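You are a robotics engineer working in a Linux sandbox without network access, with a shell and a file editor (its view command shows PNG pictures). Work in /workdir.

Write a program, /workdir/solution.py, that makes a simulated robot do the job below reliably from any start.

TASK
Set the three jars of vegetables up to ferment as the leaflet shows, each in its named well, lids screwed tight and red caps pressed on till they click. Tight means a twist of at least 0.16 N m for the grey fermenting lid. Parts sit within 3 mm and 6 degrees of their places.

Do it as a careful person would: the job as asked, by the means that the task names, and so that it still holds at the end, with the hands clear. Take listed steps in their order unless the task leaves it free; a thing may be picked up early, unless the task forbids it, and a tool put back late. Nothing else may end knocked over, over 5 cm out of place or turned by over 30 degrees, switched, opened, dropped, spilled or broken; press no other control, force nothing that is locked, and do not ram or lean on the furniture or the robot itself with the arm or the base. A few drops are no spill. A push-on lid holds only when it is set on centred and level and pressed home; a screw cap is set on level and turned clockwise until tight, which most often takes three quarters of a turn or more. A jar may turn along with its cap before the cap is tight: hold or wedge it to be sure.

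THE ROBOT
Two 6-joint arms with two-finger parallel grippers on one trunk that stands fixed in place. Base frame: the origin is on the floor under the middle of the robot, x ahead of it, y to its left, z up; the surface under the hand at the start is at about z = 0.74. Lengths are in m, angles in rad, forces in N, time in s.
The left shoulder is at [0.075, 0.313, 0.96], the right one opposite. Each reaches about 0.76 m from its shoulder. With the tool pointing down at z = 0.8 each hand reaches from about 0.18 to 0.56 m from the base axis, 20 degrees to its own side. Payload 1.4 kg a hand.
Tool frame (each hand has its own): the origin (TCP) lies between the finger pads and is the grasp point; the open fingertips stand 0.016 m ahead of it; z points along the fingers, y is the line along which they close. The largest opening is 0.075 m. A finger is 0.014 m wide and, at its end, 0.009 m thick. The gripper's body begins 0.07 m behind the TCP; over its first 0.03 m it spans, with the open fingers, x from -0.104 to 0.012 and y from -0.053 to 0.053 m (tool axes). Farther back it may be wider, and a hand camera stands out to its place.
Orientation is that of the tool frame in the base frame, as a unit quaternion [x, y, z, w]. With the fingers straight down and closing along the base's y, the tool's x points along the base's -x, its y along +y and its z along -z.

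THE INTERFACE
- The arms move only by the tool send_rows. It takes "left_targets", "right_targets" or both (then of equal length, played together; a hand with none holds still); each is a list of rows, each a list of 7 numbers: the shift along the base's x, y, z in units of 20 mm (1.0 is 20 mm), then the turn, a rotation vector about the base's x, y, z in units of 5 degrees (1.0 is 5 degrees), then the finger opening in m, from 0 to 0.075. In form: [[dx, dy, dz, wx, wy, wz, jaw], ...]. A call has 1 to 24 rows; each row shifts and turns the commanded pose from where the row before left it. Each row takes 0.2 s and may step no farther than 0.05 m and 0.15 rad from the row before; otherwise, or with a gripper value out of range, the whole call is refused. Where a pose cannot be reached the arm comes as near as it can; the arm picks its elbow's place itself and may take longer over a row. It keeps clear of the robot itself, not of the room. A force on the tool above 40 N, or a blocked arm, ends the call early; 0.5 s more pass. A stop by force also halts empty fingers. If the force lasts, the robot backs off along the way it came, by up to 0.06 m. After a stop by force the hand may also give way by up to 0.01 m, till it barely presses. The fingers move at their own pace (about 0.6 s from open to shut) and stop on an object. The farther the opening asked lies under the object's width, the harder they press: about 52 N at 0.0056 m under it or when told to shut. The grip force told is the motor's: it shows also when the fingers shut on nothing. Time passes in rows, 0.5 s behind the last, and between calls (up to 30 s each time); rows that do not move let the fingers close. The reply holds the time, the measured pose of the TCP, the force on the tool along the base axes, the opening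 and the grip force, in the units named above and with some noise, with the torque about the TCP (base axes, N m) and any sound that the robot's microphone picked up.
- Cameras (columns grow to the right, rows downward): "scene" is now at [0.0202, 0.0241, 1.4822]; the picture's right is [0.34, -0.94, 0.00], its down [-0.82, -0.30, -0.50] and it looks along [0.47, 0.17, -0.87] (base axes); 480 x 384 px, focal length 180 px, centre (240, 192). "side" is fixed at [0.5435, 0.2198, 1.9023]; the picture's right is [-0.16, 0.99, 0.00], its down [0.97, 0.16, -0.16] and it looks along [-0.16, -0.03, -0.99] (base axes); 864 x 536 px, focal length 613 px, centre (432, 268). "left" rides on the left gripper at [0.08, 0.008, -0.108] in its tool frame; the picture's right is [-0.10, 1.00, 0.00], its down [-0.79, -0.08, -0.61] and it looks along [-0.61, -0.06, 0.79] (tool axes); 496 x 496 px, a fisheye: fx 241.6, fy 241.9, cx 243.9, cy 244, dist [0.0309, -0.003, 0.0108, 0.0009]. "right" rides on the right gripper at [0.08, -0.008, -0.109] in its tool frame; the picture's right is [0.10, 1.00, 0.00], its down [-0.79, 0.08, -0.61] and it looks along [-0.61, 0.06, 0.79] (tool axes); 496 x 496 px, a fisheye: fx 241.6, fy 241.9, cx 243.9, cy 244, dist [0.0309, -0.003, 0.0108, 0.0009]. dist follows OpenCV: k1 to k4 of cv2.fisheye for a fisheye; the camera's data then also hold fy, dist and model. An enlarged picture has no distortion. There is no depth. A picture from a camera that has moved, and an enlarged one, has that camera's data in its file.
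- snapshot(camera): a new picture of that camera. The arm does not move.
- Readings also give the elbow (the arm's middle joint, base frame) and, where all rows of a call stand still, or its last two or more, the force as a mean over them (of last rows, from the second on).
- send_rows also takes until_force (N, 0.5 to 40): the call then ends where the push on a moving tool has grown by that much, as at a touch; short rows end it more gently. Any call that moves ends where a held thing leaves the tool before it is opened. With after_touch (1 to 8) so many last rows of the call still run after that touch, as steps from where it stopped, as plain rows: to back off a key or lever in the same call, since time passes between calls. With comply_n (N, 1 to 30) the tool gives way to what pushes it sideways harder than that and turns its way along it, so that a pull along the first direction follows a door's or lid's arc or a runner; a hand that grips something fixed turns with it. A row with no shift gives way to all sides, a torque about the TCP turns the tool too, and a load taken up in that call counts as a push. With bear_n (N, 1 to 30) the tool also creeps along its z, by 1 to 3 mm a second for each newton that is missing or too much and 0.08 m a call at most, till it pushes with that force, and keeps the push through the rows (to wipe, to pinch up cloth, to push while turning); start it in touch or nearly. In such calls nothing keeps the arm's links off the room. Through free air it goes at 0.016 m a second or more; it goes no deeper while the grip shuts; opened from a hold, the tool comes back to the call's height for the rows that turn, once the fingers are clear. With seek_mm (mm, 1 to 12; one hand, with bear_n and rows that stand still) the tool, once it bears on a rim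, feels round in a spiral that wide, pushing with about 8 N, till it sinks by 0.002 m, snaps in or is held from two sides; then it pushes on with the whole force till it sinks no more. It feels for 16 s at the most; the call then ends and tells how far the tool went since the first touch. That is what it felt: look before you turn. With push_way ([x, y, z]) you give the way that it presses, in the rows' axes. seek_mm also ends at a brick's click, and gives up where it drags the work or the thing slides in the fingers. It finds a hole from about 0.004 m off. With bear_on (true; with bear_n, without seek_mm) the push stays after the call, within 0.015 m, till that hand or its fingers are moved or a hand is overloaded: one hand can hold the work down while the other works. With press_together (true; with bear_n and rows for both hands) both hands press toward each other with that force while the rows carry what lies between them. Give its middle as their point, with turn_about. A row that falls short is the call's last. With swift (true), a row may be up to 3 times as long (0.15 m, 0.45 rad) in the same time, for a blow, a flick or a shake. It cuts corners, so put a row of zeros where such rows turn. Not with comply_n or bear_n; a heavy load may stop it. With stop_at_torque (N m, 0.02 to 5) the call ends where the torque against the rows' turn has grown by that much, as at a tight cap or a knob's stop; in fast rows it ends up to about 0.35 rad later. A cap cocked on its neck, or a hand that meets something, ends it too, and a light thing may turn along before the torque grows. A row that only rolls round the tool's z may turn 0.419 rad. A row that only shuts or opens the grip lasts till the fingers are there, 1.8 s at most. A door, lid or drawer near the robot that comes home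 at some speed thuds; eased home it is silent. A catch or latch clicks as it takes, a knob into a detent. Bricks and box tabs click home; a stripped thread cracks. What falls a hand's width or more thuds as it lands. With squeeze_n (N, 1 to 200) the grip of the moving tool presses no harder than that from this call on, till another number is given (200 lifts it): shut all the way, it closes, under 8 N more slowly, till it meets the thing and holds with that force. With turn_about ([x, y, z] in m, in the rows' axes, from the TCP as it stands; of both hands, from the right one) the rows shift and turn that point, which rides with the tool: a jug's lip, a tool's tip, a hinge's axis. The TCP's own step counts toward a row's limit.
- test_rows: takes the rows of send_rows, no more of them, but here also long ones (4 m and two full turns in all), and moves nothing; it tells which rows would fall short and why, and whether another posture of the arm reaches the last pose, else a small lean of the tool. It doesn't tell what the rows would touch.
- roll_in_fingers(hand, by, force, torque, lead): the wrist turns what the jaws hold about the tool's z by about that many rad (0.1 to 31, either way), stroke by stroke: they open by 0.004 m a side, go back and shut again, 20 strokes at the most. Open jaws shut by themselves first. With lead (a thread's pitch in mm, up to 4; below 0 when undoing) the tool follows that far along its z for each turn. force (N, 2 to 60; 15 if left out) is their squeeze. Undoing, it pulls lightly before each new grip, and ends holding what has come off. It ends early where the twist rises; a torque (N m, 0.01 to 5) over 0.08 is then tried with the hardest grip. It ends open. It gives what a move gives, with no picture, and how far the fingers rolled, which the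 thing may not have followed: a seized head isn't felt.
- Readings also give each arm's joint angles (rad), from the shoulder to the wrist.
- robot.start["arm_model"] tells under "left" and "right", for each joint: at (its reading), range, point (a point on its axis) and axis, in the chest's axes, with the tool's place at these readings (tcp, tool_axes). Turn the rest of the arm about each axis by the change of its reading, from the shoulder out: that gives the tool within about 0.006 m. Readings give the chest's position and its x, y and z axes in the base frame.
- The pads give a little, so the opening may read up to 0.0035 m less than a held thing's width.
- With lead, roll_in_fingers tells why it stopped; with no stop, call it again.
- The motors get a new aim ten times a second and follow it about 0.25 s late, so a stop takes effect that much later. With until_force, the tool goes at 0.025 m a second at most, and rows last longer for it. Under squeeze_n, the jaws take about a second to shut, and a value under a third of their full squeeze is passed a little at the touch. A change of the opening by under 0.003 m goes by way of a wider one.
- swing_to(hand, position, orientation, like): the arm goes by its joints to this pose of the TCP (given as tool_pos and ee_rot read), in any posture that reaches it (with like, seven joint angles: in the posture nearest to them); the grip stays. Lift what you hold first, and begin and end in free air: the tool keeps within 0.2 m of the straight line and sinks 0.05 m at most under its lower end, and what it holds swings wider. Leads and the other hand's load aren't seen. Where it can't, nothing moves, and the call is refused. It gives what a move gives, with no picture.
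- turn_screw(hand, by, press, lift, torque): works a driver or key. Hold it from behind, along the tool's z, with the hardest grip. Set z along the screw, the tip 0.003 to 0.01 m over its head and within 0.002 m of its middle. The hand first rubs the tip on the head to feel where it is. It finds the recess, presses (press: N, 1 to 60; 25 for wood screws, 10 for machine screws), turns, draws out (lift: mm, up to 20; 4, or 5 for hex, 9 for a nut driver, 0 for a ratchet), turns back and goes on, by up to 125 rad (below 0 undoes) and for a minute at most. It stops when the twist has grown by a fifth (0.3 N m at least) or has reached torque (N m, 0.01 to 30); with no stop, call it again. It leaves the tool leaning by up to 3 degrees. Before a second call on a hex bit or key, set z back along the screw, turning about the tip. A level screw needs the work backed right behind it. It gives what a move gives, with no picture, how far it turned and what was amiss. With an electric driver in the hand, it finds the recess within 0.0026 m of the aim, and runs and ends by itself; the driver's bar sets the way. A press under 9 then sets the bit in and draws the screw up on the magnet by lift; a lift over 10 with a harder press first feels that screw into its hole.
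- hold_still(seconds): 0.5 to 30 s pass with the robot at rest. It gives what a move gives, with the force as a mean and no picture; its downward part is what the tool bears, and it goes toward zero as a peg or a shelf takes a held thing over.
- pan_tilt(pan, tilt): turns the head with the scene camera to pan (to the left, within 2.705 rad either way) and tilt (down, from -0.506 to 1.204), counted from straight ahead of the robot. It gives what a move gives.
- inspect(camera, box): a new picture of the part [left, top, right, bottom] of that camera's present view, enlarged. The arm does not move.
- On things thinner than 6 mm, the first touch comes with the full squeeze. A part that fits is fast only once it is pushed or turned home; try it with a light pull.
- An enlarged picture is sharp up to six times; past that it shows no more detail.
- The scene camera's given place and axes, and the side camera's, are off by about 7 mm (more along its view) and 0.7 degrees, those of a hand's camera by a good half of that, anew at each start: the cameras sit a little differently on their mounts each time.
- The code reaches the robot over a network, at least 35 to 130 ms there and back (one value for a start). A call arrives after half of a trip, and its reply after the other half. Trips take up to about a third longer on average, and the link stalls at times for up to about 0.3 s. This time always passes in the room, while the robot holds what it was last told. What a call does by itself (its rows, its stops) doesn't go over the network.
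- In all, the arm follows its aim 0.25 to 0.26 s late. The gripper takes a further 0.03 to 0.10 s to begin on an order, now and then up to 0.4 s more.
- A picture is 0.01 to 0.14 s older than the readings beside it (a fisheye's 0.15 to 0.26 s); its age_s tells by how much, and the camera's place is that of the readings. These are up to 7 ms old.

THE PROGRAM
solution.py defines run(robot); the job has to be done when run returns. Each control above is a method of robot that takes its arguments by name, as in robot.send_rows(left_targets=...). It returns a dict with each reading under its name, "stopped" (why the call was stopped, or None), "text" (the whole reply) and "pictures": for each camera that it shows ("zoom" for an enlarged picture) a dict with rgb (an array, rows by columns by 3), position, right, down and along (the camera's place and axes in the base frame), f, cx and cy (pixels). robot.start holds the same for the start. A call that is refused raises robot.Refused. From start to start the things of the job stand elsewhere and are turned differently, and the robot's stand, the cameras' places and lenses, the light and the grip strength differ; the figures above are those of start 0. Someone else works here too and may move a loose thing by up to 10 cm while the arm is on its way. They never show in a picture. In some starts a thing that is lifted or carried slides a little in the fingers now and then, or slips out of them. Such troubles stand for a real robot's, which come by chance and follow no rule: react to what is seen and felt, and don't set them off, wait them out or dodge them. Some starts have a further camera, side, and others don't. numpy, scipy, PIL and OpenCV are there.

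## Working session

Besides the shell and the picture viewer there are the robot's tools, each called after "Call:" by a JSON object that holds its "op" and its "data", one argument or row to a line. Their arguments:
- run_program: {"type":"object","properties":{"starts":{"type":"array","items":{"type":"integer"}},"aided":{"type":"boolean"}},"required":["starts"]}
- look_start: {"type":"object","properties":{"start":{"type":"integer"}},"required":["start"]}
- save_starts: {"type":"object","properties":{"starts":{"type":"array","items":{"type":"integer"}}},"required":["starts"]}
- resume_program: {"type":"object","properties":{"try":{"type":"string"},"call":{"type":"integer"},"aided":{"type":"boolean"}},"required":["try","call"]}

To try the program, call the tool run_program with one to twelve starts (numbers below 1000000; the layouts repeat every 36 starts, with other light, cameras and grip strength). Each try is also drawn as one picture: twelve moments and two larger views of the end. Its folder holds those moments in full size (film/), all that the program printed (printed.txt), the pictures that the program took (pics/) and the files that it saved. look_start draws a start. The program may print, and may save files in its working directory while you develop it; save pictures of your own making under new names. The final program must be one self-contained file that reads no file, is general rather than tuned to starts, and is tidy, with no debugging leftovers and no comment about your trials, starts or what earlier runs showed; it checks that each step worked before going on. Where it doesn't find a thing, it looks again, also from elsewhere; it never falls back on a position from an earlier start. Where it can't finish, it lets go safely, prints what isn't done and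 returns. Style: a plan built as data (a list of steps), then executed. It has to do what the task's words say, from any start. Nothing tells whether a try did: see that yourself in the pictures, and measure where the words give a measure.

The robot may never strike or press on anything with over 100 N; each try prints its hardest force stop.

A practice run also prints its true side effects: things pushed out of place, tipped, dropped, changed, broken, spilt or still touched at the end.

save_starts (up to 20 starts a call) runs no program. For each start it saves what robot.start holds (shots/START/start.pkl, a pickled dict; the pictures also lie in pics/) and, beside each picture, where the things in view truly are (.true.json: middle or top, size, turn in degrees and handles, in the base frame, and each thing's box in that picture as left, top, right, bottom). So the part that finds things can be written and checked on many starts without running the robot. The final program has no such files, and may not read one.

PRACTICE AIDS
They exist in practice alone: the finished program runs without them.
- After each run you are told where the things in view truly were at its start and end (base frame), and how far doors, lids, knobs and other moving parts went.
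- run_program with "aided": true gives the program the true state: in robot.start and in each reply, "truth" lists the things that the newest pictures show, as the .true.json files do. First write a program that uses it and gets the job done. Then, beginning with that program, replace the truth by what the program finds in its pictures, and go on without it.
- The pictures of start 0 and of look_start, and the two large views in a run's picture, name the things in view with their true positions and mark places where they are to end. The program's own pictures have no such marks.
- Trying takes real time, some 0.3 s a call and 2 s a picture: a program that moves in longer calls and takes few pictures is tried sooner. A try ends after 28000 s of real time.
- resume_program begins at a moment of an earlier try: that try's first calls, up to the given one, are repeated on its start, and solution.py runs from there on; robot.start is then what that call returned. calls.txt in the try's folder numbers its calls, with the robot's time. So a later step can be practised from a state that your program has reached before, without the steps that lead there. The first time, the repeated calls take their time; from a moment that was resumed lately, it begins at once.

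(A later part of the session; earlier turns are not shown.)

```bash
cd /workdir/dev; cat src/70_job.py
```

```text
# ---------------------------------------------------------------------------- the job

@dataclass
class Step:
    """One entry of the plan: a method of the Worker, and for "fit" the part and its jar."""
    action: str
    kind: str = ""
    vegetable: str = ""
    tries: int = 0
    done: bool = False

    def __str__(self):
        return f"{self.kind} for the {self.vegetable}" if self.kind else self.action.replace("_", " ")


def make_plan():
    """The leaflet's steps in its order, each for the three jars."""
    def fit(*kinds):
        return [Step("fit", kind, vegetable) for kind in kinds for vegetable in VEGETABLES]

    return [Step("look_round"), Step("make_room"), *fit("jar", "weight", "lid"),
            Step("make_room"), *fit("airlock", "float", "cap"), Step("look_round")]


def fills_grip(arm):
    return abs(arm.opening - arm.part.width + 0.001) < 0.004


def is_tight(twists):
    return any(sum(twist > share * TIGHT_TWIST for twist in twists) >= count for share, count in ((1.6, 1), (1.0, 2), (0.87, 4)))


def seat_on(thing, base):
    """Where a thing's foot is in the frame of its base."""
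    return (inverse(base.frame) @ thing.frame)[:3, 3]


def is_inside(thing, base):
    """Whether a part has passed the mouth of its base."""
    foot = seat_on(thing, base)
    return norm(foot[:2]) < 0.006 and foot[2] < PARTS[thing.kind].mouth - 0.0045


def distrust_measures(thing):
    """Of a part that is in its place, believes no more than that it is there."""
    thing.put(thing.parent, pose(PARTS[thing.kind].seat * UP), thing.play, thing.play)
    thing.home = True


def in_grip(arm, height):
    """A point of the held part's axis, in the tool's frame."""
    return carry(inverse(arm.frame) @ arm.held.frame, height * UP)


def tilt_of(arm):
    """How the hand leans when the part that it holds is upright."""
    axis = (inverse(arm.frame) @ arm.held.frame)[:3, 2]
    return np.array([np.arctan2(-axis[0], -axis[2])])


def release_height(arm):
    """How low the held part's foot is to go on its base; round a float, the fingertips must stay over the rim."""
    if arm.held.kind != "float":
        return arm.part.release
    tips = carry(inverse(arm.held.frame) @ arm.frame, np.array([[0.007, 0, 0.016], [-0.007, 0, 0.016]]))
    return np.clip(arm.part.mouth + 0.004 - tips[:, 2].min(), arm.part.release, arm.part.mouth - 0.008)


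def holding_for(arm, base, grasp):
    """A function that gives the tool pose which has the held part's foot so high on base()."""
    def tool(height):
        seat = inverse(arm.frame) @ arm.held.frame
        mismatch = (grasp @ seat)[:2, :2]
        twirl = np.arctan2(mismatch[1, 0] - mismatch[0, 1], np.trace(mismatch))
        return base() @ pose(height * UP) @ spin(twirl) @ inverse(seat)
    return tool


class Worker:
    """Carries out the steps of the plan, checking each by sight and by feel."""

    MOST_TRIES = 8

    def __init__(self, robot):
        self.robot, belief = robot, Belief()
        self.arms = {side: Arm(robot, belief, side) for side in ARM_FOOT}
        self.sight = Sight(robot, belief, self.arms)
        self.planner = Planner(self.sight)
        self.trouble, self.last_aim, self.last_base = None, None, None
        self.fumbles, self.combings, self.excused, self.combed_for = 0, 0, set(), set()

    # ---- getting about

    @staticmethod
    def park_joints(arm):
        way = np.sign(ARM_FOOT[arm.side][1])
        return solve_joints(arm.side, pose([0.1, 0.62 * way, 1.02], pointing(1.45 * way, 0.25)))

    def park(self, arm):
        if not arm.parked:
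            goal = self.park_joints(arm)
            arm.travel([goal] if self.sight.table is None else self.planner.route(arm, goal, np.inf))
            arm.parked = True

    def go_over(self, arm, aim, thing=None):
        """Takes a hand to the pose aim(), pausing higher up for a look while its place is vague."""
        for other in self.arms.values():
            if other is not arm:
                self.park(other)
        self.last_aim = arm.side, aim()
        for height in (0.1, 0.05):
            if thing and arm.doubt(arm.joints_for(aim()), thing) > 0.006:
                inward = unit((ARM_FOOT[arm.side] - aim()[:3, 3]) * [1, 1, 0])
                stops = arm.joints_for(pose(height * UP + np.arange(0, 0.2, 0.02)[:, None] * inward) @ aim())
                stops = stops[joint_room(stops) > 0.05]
                if len(stops):
                    gaps = self.planner.gaps(arm, stops, WIDE_OPEN, self.planner.obstacles())
                    arm.travel(self.planner.route(arm, stops[gaps.clip(None, 0.015).argmax()]))
                    self.sight.glance(arm.side)
        arm.travel(self.planner.route(arm, arm.joints_for(aim())))

    # ---- looking

    def lost(self):
        return {thing for thing in self.sight.things if thing.kind in PARTS and not thing.known}

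    def look_at(self, point, arms):
        """Looks the table over round a point, with the handiest of these hands."""
        arm, tool = self.planner.viewpoint(point, arms)
        if arm:
            arm.jaw = WIDE_OPEN
            self.go_over(arm, lambda: tool)
            self.sight.comb(arm.side, point)

    def take_bearings(self, arm):
        """Has a hand that is new to the work look down on a crowded spot, to learn how the arm truly stands."""
        if arm.side not in self.sight.aimed:
            spots = np.array([thing.middle for thing, _ in self.sight.placed() if thing.kind not in ("rack", "leaflet")])
            crowds = (norm(spots[:, None] - spots, axis=2) < 0.15).sum(1)
            away = norm((spots - ARM_FOOT[arm.side])[:, :2], axis=1)
            self.look_at(spots[(crowds - 60 * (away - 0.5).clip(0)).argmax()], [arm])

    def look_round(self, step=None):
        """Looks the table over with the head's camera and, for what that does not show, with the hands'."""
        for arm in self.arms.values():
            self.park(arm)
        if self.sight.table is None or not self.sight.one("well").known:
            self.robot.pan_tilt(pan=0.25 + 0.1 * np.sin(2.0 * step.tries - 2.0) if step else 0.25, tilt=0.9)
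            self.robot.hold_still(seconds=0.5)
        self.sight.survey()
        if self.lost() - self.combed_for:
            self.combed_for, self.combings = self.lost(), self.combings + 1
            last_seen = max((thing.last_seen for thing in self.lost()), key=norm)
            middles = self.sight.cells(2, 5).mean(1) if self.combings % 2 else self.sight.cells(3, 4).mean(1)
            for middle in sorted(middles, key=lambda middle: norm(middle - last_seen)):
                if self.lost():
                    self.look_at(middle, self.arms.values())
            self.combed_for = self.lost()

    def check_loose(self, arm, thing):
        """Makes sure from where the hand hovers that a thing and its neighbours are there, and measures it closely."""
        before = thing.middle
        look, verdicts = self.sight.glance(arm.side)
        said = self.sight.peer(arm.side, [thing])[thing], verdicts.get(thing)
        missed = said[0] is False or said == (None, False)
        if (missed or thing.strayed or thing.match < 0.7 or lean(thing.frame) > 1) and self.sight.rests_otherwise(arm.side, thing):
            raise Moved(f"the {thing.kind} does not rest as it seemed to")
        if missed:
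            mirage = thing.shape, thing.frame
            self.sight.lose(thing)
            self.sight.search([look], [thing.kind], before, fallen=True)
            self.sight.mirages += [mirage] * (not thing.known)
            raise (Moved if thing.known else Trouble)(f"the {thing.kind} is not where it was")
        gone = {other for other, there in verdicts.items() if there is False and other.is_loose()} - self.excused - {thing}
        if gone:
            self.excused |= gone
            raise Trouble(f"one {gone.pop().kind} is not where it was")
        if norm(thing.middle - before) > 0.012:
            raise Moved(f"the {thing.kind} has shifted")

    def check_base(self, arm, base):
        """Makes sure that what the held part goes onto is there, and measures both closely."""
        verdicts = self.sight.glance(arm.side)[1]
        closely = self.sight.peer(arm.side, [base, arm.held])
        if closely[base] is False and not verdicts.get(self.sight.one("stand") if base.kind == "well" else base):
            if base.kind == "airlock":
                self.sight.lose(base)
            raise Trouble(f"the {base.kind} is not where it was")
        if closely[arm.held] is False and not verdicts.get(arm.held) or not fills_grip(arm):
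            raise (Moved if self.find_load(arm) else Trouble)(f"the {arm.held.kind} has slid in the fingers")
        if not closely[arm.held] or arm.held.match < 0.7:
            self.find_load(arm)

    def find_load(self, arm):
        """Looks how a part hangs in the fingers when it may have slid there; tells whether it was seen."""
        if not fills_grip(arm):
            arm.part = replace(arm.part, width=arm.opening + 0.001)
        self.sight.follow_slide(self.sight.hand_look(arm.side), arm.held)
        return self.sight.peer(arm.side, [arm.held])[arm.held]

    def lift(self, arm):
        """Lifts the held part clear; tells whether it still fills the grip as it did."""
        arm.rise(0.025)
        steady = fills_grip(arm)
        if not steady:
            self.find_load(arm)
        return steady

    def check_seat(self, arm, thing, base, strict):
        """Looks whether a part that was let go sits in its place."""
        part = PARTS[thing.kind]
        seen = self.sight.peer(arm.side, [thing], [base])[thing]
        for height in (part.seat, part.mouth - 0.012, part.mouth):
            if not seen:
                thing.put(base, pose(height * UP), spreads(2, 3, 3), spreads(2, 3, 4))
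                seen = self.sight.glance(arm.side)[1].get(thing)
        if not seen:
            self.leave_on(thing, base, part.seat)
        if seen is False and thing.kind in ("airlock", "float", "cap"):
            self.sight.lose(thing)
            raise Trouble(f"the {thing.kind} is not on the {base.kind}")
        seat = inverse(base.frame) @ thing.frame
        aside, over = norm(carry(seat, thing.shape.height / 2 * UP)[:2]), seat[2, 3] - part.seat
        amiss = over > 0.008 or strict and (over > 0.0025 or lean(seat) > 4.5 * DEG or aside > 0.0024 and not part.press)
        thing.home = not amiss or thing.kind == "float" and seat[2, 3] < part.release
        if amiss:
            raise Moved(f"the {thing.kind} sits {aside / MM:.1f} mm aside, {over / MM:.1f} mm high and leans {lean(seat) / DEG:.0f} degrees")
        thing.play = spreads(*part.play)
        if over < -0.002:
            distrust_measures(thing)

    # ---- taking and leaving

    def reach_for(self, move):
        """Brings the hand to its grasp on a thing, looking on the way."""
        arm, thing, part = move.arm, move.thing, move.part
        opening = part.opening if thing.is_loose() else min(part.width + part.wider + 0.004, WIDE_OPEN)

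        def grasp(height=0.0):
            return part.backed(thing.frame @ move.grasp, height)

        self.take_bearings(arm)
        arm.jaw = opening
        self.go_over(arm, lambda: grasp(part.hover), thing)
        if thing.is_loose():
            self.check_loose(arm, thing)
        else:
            self.sight.glance(arm.side)
        arm.settle(grasp(part.hover), GRASP_POINT, 3 * MM)
        arm.glide(grasp(0.002))
        if self.sight.peer(arm.side, [thing])[thing] is False and thing.is_loose() and lean(thing.frame) < 1:
            self.sight.lose(thing)
            raise Trouble(f"the {thing.kind} is not at the fingertips")
        arm.settle(grasp(), GRASP_POINT, 1.3 * MM)

    def pick(self, move):
        self.reach_for(move)
        self.take_up(move.arm, move.thing, move.part)
        self.fumbles = 0

    def drag(self, move):
        """Presses lightly on a thing, draws it along the table and looks where it has got to."""
        arm, thing = move.arm, move.thing
        self.reach_for(move)
        way = pose((move.place - thing.frame)[:3, 3])
        path = arm.paced(arm.line_to(way @ arm.frame), 0.006)
        arm.bear(DRAG_PRESS, arm.joints)
        arm.drive(path, False, DRAG_PRESS)
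        arm.bear(0.0, path[-1])
        self.sight.lay(thing, way @ thing.frame, 10)
        thing.strayed = True
        arm.rise(move.part.hover)
        with contextlib.suppress(Moved):
            self.check_loose(arm, thing)

    def relocate(self, move):
        """Brings a thing to another place on the table."""
        if move.part.drags:
            self.drag(move)
        elif move.part.low:
            self.put_down(self.hand_over(move))
        elif move.place is None:
            self.pick(move)
            self.put_down(move.arm)
        else:
            self.pick(move)
            self.set_on_table(move.arm, move.place)

    @staticmethod
    def take_up(arm, thing, part):
        """Shuts the fingers on a thing, which squares it up between the pads."""
        arm.part = part
        arm.grip(0.0)
        if not fills_grip(arm):
            raise Hindered(f"the fingers shut to {arm.opening:.4f} m on the {thing.kind}")
        seat = inverse(arm.frame) @ thing.frame
        axis = seat[:3, 2]
        square = turn(unit(np.cross(axis, axis * [1, 0, 1])) * np.arcsin(abs(axis[1]))) @ seat[:3, :3]
        point = carry(seat, part.grasp * UP) * [1, 0, 1]
        thing.put(arm, pose(point, square) @ pose(-part.grasp * UP),
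                  np.array([1.0 * MM, 0.4 * MM, 1.0 * MM, 0.6 * DEG, 0.6 * DEG, 0.6 * DEG]),
                  np.array([5 * MM, 0.3 * MM, 5 * MM, 0.5 * DEG, 8 * DEG, 0.5 * DEG]), point)
        arm.held = thing

    @staticmethod
    def let_go(arm, wider):
        arm.held = None
        arm.grip(min(arm.part.width + wider, WIDE_OPEN))

    def leave_on(self, thing, base, height):
        """Takes a part to rest on its base, which may have shifted under it."""
        if base.kind == "jar":
            self.sight.belief.loosen(base.part, spreads(1.2 if thing.kind == "lid" else 0.4, 0, 0))
        thing.put(base, pose(height * UP), spreads(*PARTS[thing.kind].play), spreads(2, 4, 3))

    def set_on_table(self, arm, place):
        thing = arm.held
        self.lift(arm)
        seated = holding_for(arm, lambda: place, self.planner.grasps(arm, thing, place, arm.part, tilt_of(arm))[1][0])
        self.go_over(arm, lambda: raised(seated(0.0), 0.02))
        self.sight.glance(arm.side)
        if not self.sight.peer(arm.side, [thing])[thing] or thing.match < 0.7 or not fills_grip(arm):
            self.find_load(arm)
        arm.glide(raised(seated(0.0), 0.004))
        arm.settle(raised(seated(0.0), 0.004), in_grip(arm, 0), 3 * MM)
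        for _ in range(3):
            over = (thing.frame - place)[2, 3]
            if over > 0.0005 and arm.felt()[0][2] < 6:
                arm.shift(-(over + 0.001) * UP, in_grip(arm, 0), free=False)
        self.sight.lay(thing, pose((thing.frame - place)[:3, 3] * [1, 1, 0]) @ place, 2)
        self.let_go(arm, 0.02)
        arm.rise(arm.part.hover)
        if self.sight.peer(arm.side, [thing])[thing] is False:
            self.sight.lose(thing)
            raise Trouble(f"the {thing.kind} does not stay where it was set")

    def put_down(self, arm):
        """Sets what a hand holds on the handiest free spot, upright if that can be done and it was taken squarely."""
        thing, tilt = arm.held, tilt_of(arm)
        leans = (90,) if any(arm.part.askew) else (0, *thing.shape.falls)
        thing.strayed = True
        spots = self.planner.free_spots(thing, arm, arm, self.planner.obstacles(), np.fmod(tilt[0], np.pi / 2))
        places = [pose(spot) @ stance for spot in spots for stance in stances(thing.shape, leans, 8)]
        self.set_on_table(arm, min(places, key=lambda place: 5 * lean(place)
                                   + self.planner.grasps(arm, thing, place, arm.part, tilt)[0][0]))

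    def hand_over(self, move):
        """Picks a fallen part up by its foot and lets the other hand take it by its top; gives that hand."""
        giver, thing, part = move.arm, move.thing, PARTS[move.thing.kind]
        taker = next(arm for arm in self.arms.values() if arm is not giver)
        self.take_bearings(taker)
        self.pick(move)
        giver.rise(0.04)
        frame, grasp = self.planner.meeting(giver, taker)
        giver.travel(self.planner.route(giver, giver.joints_for(frame @ inverse(thing.frame) @ giver.frame)))
        self.sight.peer(giver.side, [thing])

        def reaching(distance):
            return thing.frame @ raised(grasp, distance)

        taker.jaw = part.opening
        taker.travel(self.planner.route(taker, taker.joints_for(reaching(STANDOFF))))
        self.sight.glance(taker.side)
        try:
            for distance in (part.hover, 0.003, 0.0):
                if not self.sight.peer(taker.side, [thing])[thing] and distance:
                    raise Trouble(f"the {thing.kind} is not to be seen in the other hand")
                taker.glide(reaching(distance))
                taker.settle(reaching(distance), GRASP_POINT, 1.5 * MM)
            self.take_up(taker, thing, part)
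            self.let_go(giver, 0.02)
        finally:
            if not taker.held:
                taker.grip(part.opening)
            taker.glide(pose(STANDOFF * thing.frame[:3, 2]) @ taker.frame)
        return taker

    def make_room(self, step):
        """Moves the parts that the hands could not get at once the jars and what goes on them stand in the way."""
        for thing in self.sight.things:
            for _ in range(3):
                move = thing.is_loose() and self.planner.way_out(thing)
                if move:
                    self.relocate(move)
                if not (move and move.part.drags):
                    break

    # ---- fitting

    def lower_in(self, arm, base, tool):
        """Lines the held part up over the mouth of its base and lowers it in, a little aside if it keeps catching."""
        thing, part, release = arm.held, arm.part, release_height(arm)
        over, inside = part.mouth + 0.004, max(part.mouth - 0.007, release)
        for aside in np.array([(0, 0, 0), (0, 0, 0), (2, 0, 0), (-2, 0, 0), (0, 2, 0), (0, -2, 0)]) * MM:
            aside = pose(carry(spin(tilt_and_heading(arm.frame)[1]), aside))
            arm.glide(aside @ tool(over))
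            for _ in range(3):
                before = tool(over)
                self.sight.peer(arm.side, [base, thing])
                arm.settle(aside @ tool(over), in_grip(arm, 0), 1.1 * MM)
                if norm(carry(tool(over) - before, in_grip(arm, 0))) < 1.5 * MM:
                    break
            for _ in range(2):
                arm.shift(carry(aside @ tool(inside) - arm.frame, in_grip(arm, 0)), in_grip(arm, 0), free=False)
                if seat_on(thing, base)[2] < inside + 0.002:
                    return arm.glide(aside @ tool(release), 0.006, free=False)
                if arm.felt()[0][2] > 6:
                    break
            self.sight.belief.loosen(base.part, spreads(0.6 * (base.kind == "jar"), 0, 0))
        if base.home:
            distrust_measures(base)
        raise Trouble(f"the {thing.kind} does not go onto the {base.kind}")

    def turning(self, arm, angle, level):
        """Joints that turn the held lid clockwise along its thread, by this angle or as far as they stay steady."""
        angles = np.arange(0, angle, TURN_STEP * np.sign(angle))
        axis = pose(arm.held.frame[:3, 3])
        path = arm.joints_for(raised(axis @ spin(-angles) @ inverse(axis) @ arm.frame, -THREAD_PITCH * angles / (2 * np.pi)))
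        ease = self.planner.ease(arm, path, arm.held)
        return path[:1 + (ease[1:] > np.clip(ease[0], -0.35, level) - 0.04).cumprod().sum()]

    def screw_down(self, arm, jar):
        """Turns the lid stroke by stroke until it is tight, pressing the jar into its well so that it stays."""
        turned, twists = 0.0, []
        for _ in range(20):
            grasp, level = self.planner.stroke(arm, arm.held)
            arm.rest()
            path, row = self.turning(arm, 3.6, level), 0
            while row + 1 < len(path) and not is_tight(twists):
                late = turned + row * TURN_STEP > 5 or max(twists, default=0) > TIGHT_TWIST / 2
                start, row = row, min(row + (5 if late else 10), len(path) - 1)
                arm.drive(path[start:row + 1], False, WEDGING_PRESS if late else 14.0)
                force, torque = arm.felt()
                if norm(force[:2]) > 13:
                    break
                twists.append(torque[2])
            arm.bear(0.0, path[row])
            turned += row * TURN_STEP
            if is_tight(twists):
                return
            if turned > 6 * np.pi:
                break
            self.regrip(arm, jar, grasp)
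        raise Trouble("the lid does not get tight")

    def regrip(self, arm, jar, grasp):
        """Lets the lid go, turns the open hand back round it and takes it again."""
        lid, part = arm.held, arm.part
        axis = pose(lid.frame[:3, 3])
        self.leave_on(lid, jar, seat_on(lid, jar)[2])
        self.let_go(arm, WIDE_OPEN)
        away = spin(-np.arctan2(*(axis[:3, 3] - ARM_FOOT[arm.side])[1::-1]))
        tilts, headings = np.linspace(tilt_and_heading(away @ arm.frame), tilt_and_heading(away @ grasp), 12).T
        arm.travel(arm.joints_for(axis @ inverse(away) @ part.held_at(headings, tilts)))
        self.sight.peer(arm.side, [lid])
        arm.settle(pose(lid.frame[:3, 3]) @ grasp, GRASP_POINT, 1.3 * MM)
        self.take_up(arm, lid, part)

    def drive_home(self, arm, base, tool):
        """Seats a part that has passed the mouth of its base: by screwing, by pressing or by centring it to drop."""
        thing, part, touching = arm.held, arm.part, arm.joints
        if thing.kind == "lid":
            arm.bear(part.press, touching)
            return self.screw_down(arm, base)
        if thing.kind == "cap":
            for force in (8.0, 14.0, 20.0, 26.0, 32.0):
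                if not arm.clicked:
                    arm.bear(force, touching)
        elif part.press:
            for force in (part.press / 2, part.press):
                arm.bear(force, touching)
        if part.press:
            arm.rest()
        release = release_height(arm)
        self.sight.peer(arm.side, [base, thing])
        if not part.press:
            for _ in range(2):
                arm.settle(tool(release), in_grip(arm, thing.shape.height / 2), 0.8 * MM)
        if seat_on(thing, base)[2] > release + 0.004:
            raise Trouble(f"the {thing.kind} does not go home")

    def base_of(self, kind, vegetable):
        onto = PARTS[kind].onto
        return self.sight.one("well", vegetable) if onto == "well" else self.sitting(onto, vegetable)

    def sitting(self, kind, vegetable):
        """The part of this kind that sits on a vegetable's stack, if there is one."""
        base = self.base_of(kind, vegetable)
        return next((thing for thing in self.sight.all(kind) if base and thing.parent is base), None)

    def fetch(self, step, base):
        """Takes the step's part in hand, by way of the table where no arm can do it all; gives that arm."""
        for _ in range(5):
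            sitting = self.sitting(step.kind, step.vegetable)
            things = [sitting] if sitting else [thing for thing in self.sight.all(step.kind)
                                                if thing.is_loose() and thing.colour in (step.kind, step.vegetable)]
            if not things:
                if step.tries % 3 == 2:
                    self.combed_for, self.sight.mirages = set(), []
                raise Trouble(f"no {step.kind} is to be seen")
            move = self.planner.best_move(things, base)
            if not np.isfinite(move.cost):
                break
            if move.place is None and move.part is PARTS[step.kind]:
                self.pick(move)
                return move.arm
            self.relocate(move)
        raise Trouble(f"no {step.kind} is within reach")

    def fit(self, step):
        """Puts one part in its place."""
        base = self.last_base = self.base_of(step.kind, step.vegetable)
        arm = self.busy_arm() or self.fetch(step, base)
        thing, part, arm.clicked = arm.held, arm.part, False
        if is_inside(thing, base):
            tool = holding_for(arm, lambda: base.frame, inverse(base.frame) @ arm.frame)
            if thing.kind == "lid":
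                arm.drive(self.turning(arm, -0.9, 0.0), False, 14.0)
        else:
            if not self.lift(arm):
                raise Moved(f"the {thing.kind} has slid in the fingers")
            cost, grasps = self.planner.fittings(arm, thing, base, tilt_of(arm))
            if not np.isfinite(cost[0]):
                raise Trouble(f"the {thing.kind} cannot be fitted as it is held")
            tool = holding_for(arm, lambda: base.frame, grasps[0])
            self.go_over(arm, lambda: tool(part.mouth + 0.025), base)
            self.check_base(arm, base)
            self.lower_in(arm, base, tool)
        self.drive_home(arm, base, tool)
        self.leave_on(thing, base, part.seat)
        thing.home = thing.kind == "float"
        self.let_go(arm, part.wider)
        arm.rise(part.hover + 0.01)
        self.check_seat(arm, thing, base, strict=step.tries < self.MOST_TRIES / 2)
        if thing.kind == "cap" and not arm.clicked and step.tries < 3:
            thing.home = False
            raise Moved("the cap did not click")

    # ---- going through the plan

    def busy_arm(self):
        return next((arm for arm in self.arms.values() if arm.held), None)

    def free_hand(self, arm):
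        """Finds out what a hand still holds, leaves a part that is in its place there, and draws the hand up."""
        thing, base = arm.held, self.last_base
        if thing:
            arm.grip(0.0)
            if arm.opening < 0.003:
                self.sight.lose(thing)
                self.last_aim = arm.held = None
            elif base and base.is_known() and base.kind == arm.part.onto and arm.part.press and is_inside(thing, base):
                arm.rest()
                self.leave_on(thing, base, seat_on(thing, base)[2])
                arm.held = None
        if not arm.held and not arm.jaw and arm.opening > 0.003 and arm.part:
            arm.grip(min(arm.opening + arm.part.wider, WIDE_OPEN))
        arm.rise(0.045)

    def recover(self, tries):
        """After trouble: takes the hands out of the work and, if they are empty, looks everything over."""
        trouble, self.trouble = self.trouble, None
        for arm in self.arms.values():
            if not arm.parked:
                self.free_hand(arm)
        if isinstance(trouble, Hindered) and self.last_aim:
            self.planner.grudges.append(self.last_aim)
        self.fumbles += 1
        self.sight.unsettle(0.3 * np.clip(tries - 1, 0, 2))
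        if not self.busy_arm() and self.sight.one("well").known:
            self.look_round()

    def is_done(self, step):
        if not step.kind:
            return step.done
        thing = self.sitting(step.kind, step.vegetable)
        return bool(thing and thing.home)

    def next_step(self, plan):
        """The first step that is still to do and can be done: all that comes before it on its jar is done."""
        given_up = set()
        for step in plan:
            if not self.is_done(step) and step.vegetable not in given_up:
                if step.tries < self.MOST_TRIES:
                    return step
                if not self.sight.one("well").known:
                    break
                given_up |= {step.vegetable} - {""}
        return None

    def attempt(self, step):
        step.tries += 1
        try:
            if self.trouble:
                self.recover(step.tries - 1)
                step.tries -= 1
                return
            arm = self.busy_arm()
            if arm and (arm.part != PARTS.get(step.kind) or arm.held.colour not in (step.kind, step.vegetable) or self.fumbles > 1):
                self.put_down(arm)
            getattr(self, step.action)(step)
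            step.done, self.planner.grudges = True, []
        except Exception as trouble:
            print(f"{step}: {trouble}")
            self.trouble = None if isinstance(trouble, Moved) else trouble

    def finish(self):
        """Sets down what is still held and takes the hands clear."""
        for arm in self.arms.values():
            for _ in range(3):
                try:
                    if self.trouble and not arm.parked:
                        self.free_hand(arm)
                    if arm.held:
                        self.put_down(arm)
                    self.park(arm)
                    break
                except Exception as trouble:
                    print(f"clearing the {arm.side} hand: {trouble}")
                    self.trouble = trouble


def run(robot):
    plan, worker = make_plan(), Worker(robot)
    while step := worker.next_step(plan):
        worker.attempt(step)
    worker.finish()
    undone = [str(step) for step in plan if step.kind and not worker.is_done(step)]
    print("Not done: " + ", ".join(undone) if undone else "All three jars are set up.")
```

```bash
cd /workdir/dev; sed -n 270,330p src/40_sight.py; cat w21.py; cat w22.py
```

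```text
            dye = carry(stance, np.array(shape.dye) * MM)
            for some in (dye[::len(dye) // 3], dye):
                colour = look.likeness(thing.colour, places[:, None] + some).mean(1) if len(places) else colour
                places, colour = places[colour > 0.2], colour[colour > 0.2]
        if not len(places):
            return []
        best = np.argsort(-colour)[:800 if shape.prism else None]
        places, colour = places[best], colour[best]
        frames = pose(places) @ stance
        eyes = (inverse(frames) @ camera)[:, :3, 3]
        facing, usual = np.arctan2(eyes[:, 1], eyes[:, 0]), np.median(eyes, 0)
        turned = frames @ spin((facing - np.arctan2(usual[1], usual[0])) * (not shape.prism))
        rows = outline(shape, usual, 2 * MM)
        points, pixels, normals = look.view.trace(inverse(camera) @ turned, rows[::max(len(rows) // 60, 1)])
        shown = look.view.shows(points)
        blur = max((2.4 if shape.prism else 1.6) * MM * look.view.focal[0] / norm(usual), 1.0)
        score = (look.view.support(pixels, normals, blur) * shown).sum(1) / np.maximum(shown.sum(1), 0.8 * shown.shape[1])
        score *= np.minimum(0.3 + 1.4 * colour, 1) * max(blur / 1.6, 1.0)
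        found = []
        while score.max() > 0.15 and len(found) < 6:
            found.append((score.max(), frames[score.argmax()]))
            score[norm(places - places[score.argmax()], axis=1) < (0.05 if shape.prism else 0.012)] = 0
        return found

    def discover(self, looks, rests, wanted, trials):
        """Looks for these like things, by trials of (places, stance), and takes the best fits for them."""
        shape, placed, fits = wanted[0].shape, self.placed(), []
        finds = [(score, look, frame) for look, rest in zip(looks, rests) for trial in trials
                 for score, frame in self.scan(rest, wanted[0], *trial)]
        for score, look, frame in sorted(finds, key=lambda find: -find[0]):
            rivals = sum(norm((fit[2] - frame) @ [0, 0, shape.height / 2, 1]) < 0.03 for fit in fits)
            if (len(fits) < 8 * len(wanted) and rivals < 5 and self.is_vacant(shape, frame, placed)
                    and not self.is_mirage(shape, frame)):
                fit = self.fit_resting(look, wanted[0], frame, placed)
                showing = self.visible_outline(look, shape, frame, placed)[1]
                support = 3 * score ** 2 if shape.prism else min(0.6 + 1.2 * score, 1.0)
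                merit = fit.share * min(showing + 0.35, 1.0) * support * (0.92 if lean(frame) > 1 else 1.0)
                fits.append((merit, look, frame @ nudge(fit.twist)))
        waiting = list(wanted)
        for merit, look, frame in sorted(fits, key=lambda fit: -fit[0]):
            if waiting and merit > (0.45 if shape.dye or lean(frame) > 1 else 0.55) and self.is_vacant(shape, frame, self.placed()):
                self.lay(waiting[-1], frame, 25)
                self.adopt(look, waiting.pop())

    @staticmethod
    def table_spread(shape, frame, across, twirl):
        """Spread of something that rests on the table; upright round things have no turn to speak of."""
        return spreads(across, 0.3, 0.2, twirl if shape.prism or lean(frame) > 1 else 0.0)

    def fit_resting(self, look, thing, frame, others):
        """Fits a thing's outline, taking it to rest on the table close to this pose."""
        about = adjoint(pose(axes=frame[:3, :3].T)) * self.table_spread(thing.shape, frame, 4, 3)
        return self.fit(look, thing, frame, about @ about.T, others)

    def lay(self, thing, frame, across):
        """Takes a thing to rest on the table, to within so many mm."""
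        thing.put(None, frame, self.table_spread(thing.shape, frame, across, 5), self.table_spread(thing.shape, frame, 10, 6))

    def adopt(self, look, thing):
        """Ties a thing that was just found to the picture that it was found in."""
        seen, slopes = relative(thing.locate(), look.locate())
"""replay; at every whole hand picture with a held part, try follow_slide from the right and from wrong beliefs"""
import sys,os,re,textwrap,pickle
os.environ['CODE']=sys.argv[1];name_=sys.argv[2];upto=int(sys.argv[3]) if len(sys.argv)>3 else 10**6
import rp
from rp import *
src=open('src/40_sight.py').read();m=re.search(r'    def follow_slide.*?(?=\n    def )',src,re.S)[0]
m=m.replace("        fit, frame = max(","        self.dbg=(fits,frames)\n        fit, frame = max(")
exec(textwrap.dedent(m),rp.__dict__)
old=Sight.glance;rng=np.random.default_rng(1);OUT=[]
def glance(S,side):
    look,v=old(S,side);t=S.arms[side].held
    if t:
        keep=t.rest.copy(),S.belief.mean.copy(),S.belief.cov.copy(),t.match;true=t.frame;o=[]
        for slide,swing in((0,0),(rng.uniform(.1,.45)*t.shape.height,0),(rng.uniform(0,.4)*t.shape.height,rng.choice([-1,1])*rng.uniform(15,55))):
            pinch=S.arms[side].frame@pose(GRASP_POINT)
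            wrong=pinch@pose(axes=turn(np.array([0,swing*DEG,0])))@inverse(pinch)@true@pose(slide*UP)
            t.rest=t.rest@inverse(true)@wrong;t0=time.process_time();rp.follow_slide(S,look,t);dt=time.process_time()-t0
            e=norm(carry(t.frame-true,np.array([[0,0,0],[0,0,t.shape.height]])),axis=1).max()
            o.append(f"({slide*1e3:.0f},{swing:.0f}) err {e*1e3:.1f}{'!' if e>.005 else ''} {S.dbg[0][0].share:.2f}/{max(f.share for f in S.dbg[0]):.2f}")
            t.rest,S.belief.mean[:],S.belief.cov=keep[0].copy(),keep[1],keep[2].copy()
        sys.stdout.write(f'{name_} {S.robot.n} {t.kind} v={v.get(t)} '+' | '.join(o)+f' t{dt:.1f}\n');sys.stdout.flush()
    return look,v
Sight.glance=glance;rp.print=lambda *a:None
replay(name_,upto,frm=0,quiet=True)
import sys,os,re,textwrap,pickle
os.environ['CODE']=sys.argv[1];name_=sys.argv[2];n=int(sys.argv[3])
import rp
from rp import *
src=open('src/40_sight.py').read();m=re.search(r'    def follow_slide.*?(?=\n    def )',src,re.S)[0]
m=m.replace("        fit, frame = max(","        self.dbg=(fits,frames,finds)\n        fit, frame = max(")
exec(textwrap.dedent(m),rp.__dict__)
rp.print=lambda *a:None
W=replay(name_,n-1,quiet=True);S=W.sight;S.robot=Counter(Replay(name_,n-1),n-1);rp.LOG=open(os.devnull,'w')
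arm=W.busy_arm();t=arm.held;look=S.hand_look(arm.side);before=t.frame
rp.follow_slide(S,look,t);fits,frames,finds=S.dbg
import builtins;P=builtins.print
def d(fr):
    r=inverse(before)@fr;p=carry(inverse(fr),carry(arm.frame,GRASP_POINT));return f'lean {lean(r)/DEG:.0f} pinch{f1(p)}'
for s,fr in finds: P('%.2f'%s,d(fr))
for f,fr in zip(fits,frames): P('fit %.2f'%f.share,len(f.points),d(fr@nudge(f.twist)))
look.likeness(t.colour,before[:3,3][None]);im=overlay(S,look,1,[t]);c=cv2.cvtColor((look.colours[t.colour]*255).astype(np.uint8),cv2.COLOR_GRAY2BGR)
cv2.imwrite('m.png',cv2.resize(np.hstack([im,c])[:330],None,fx=1.4,fy=1.4))
```

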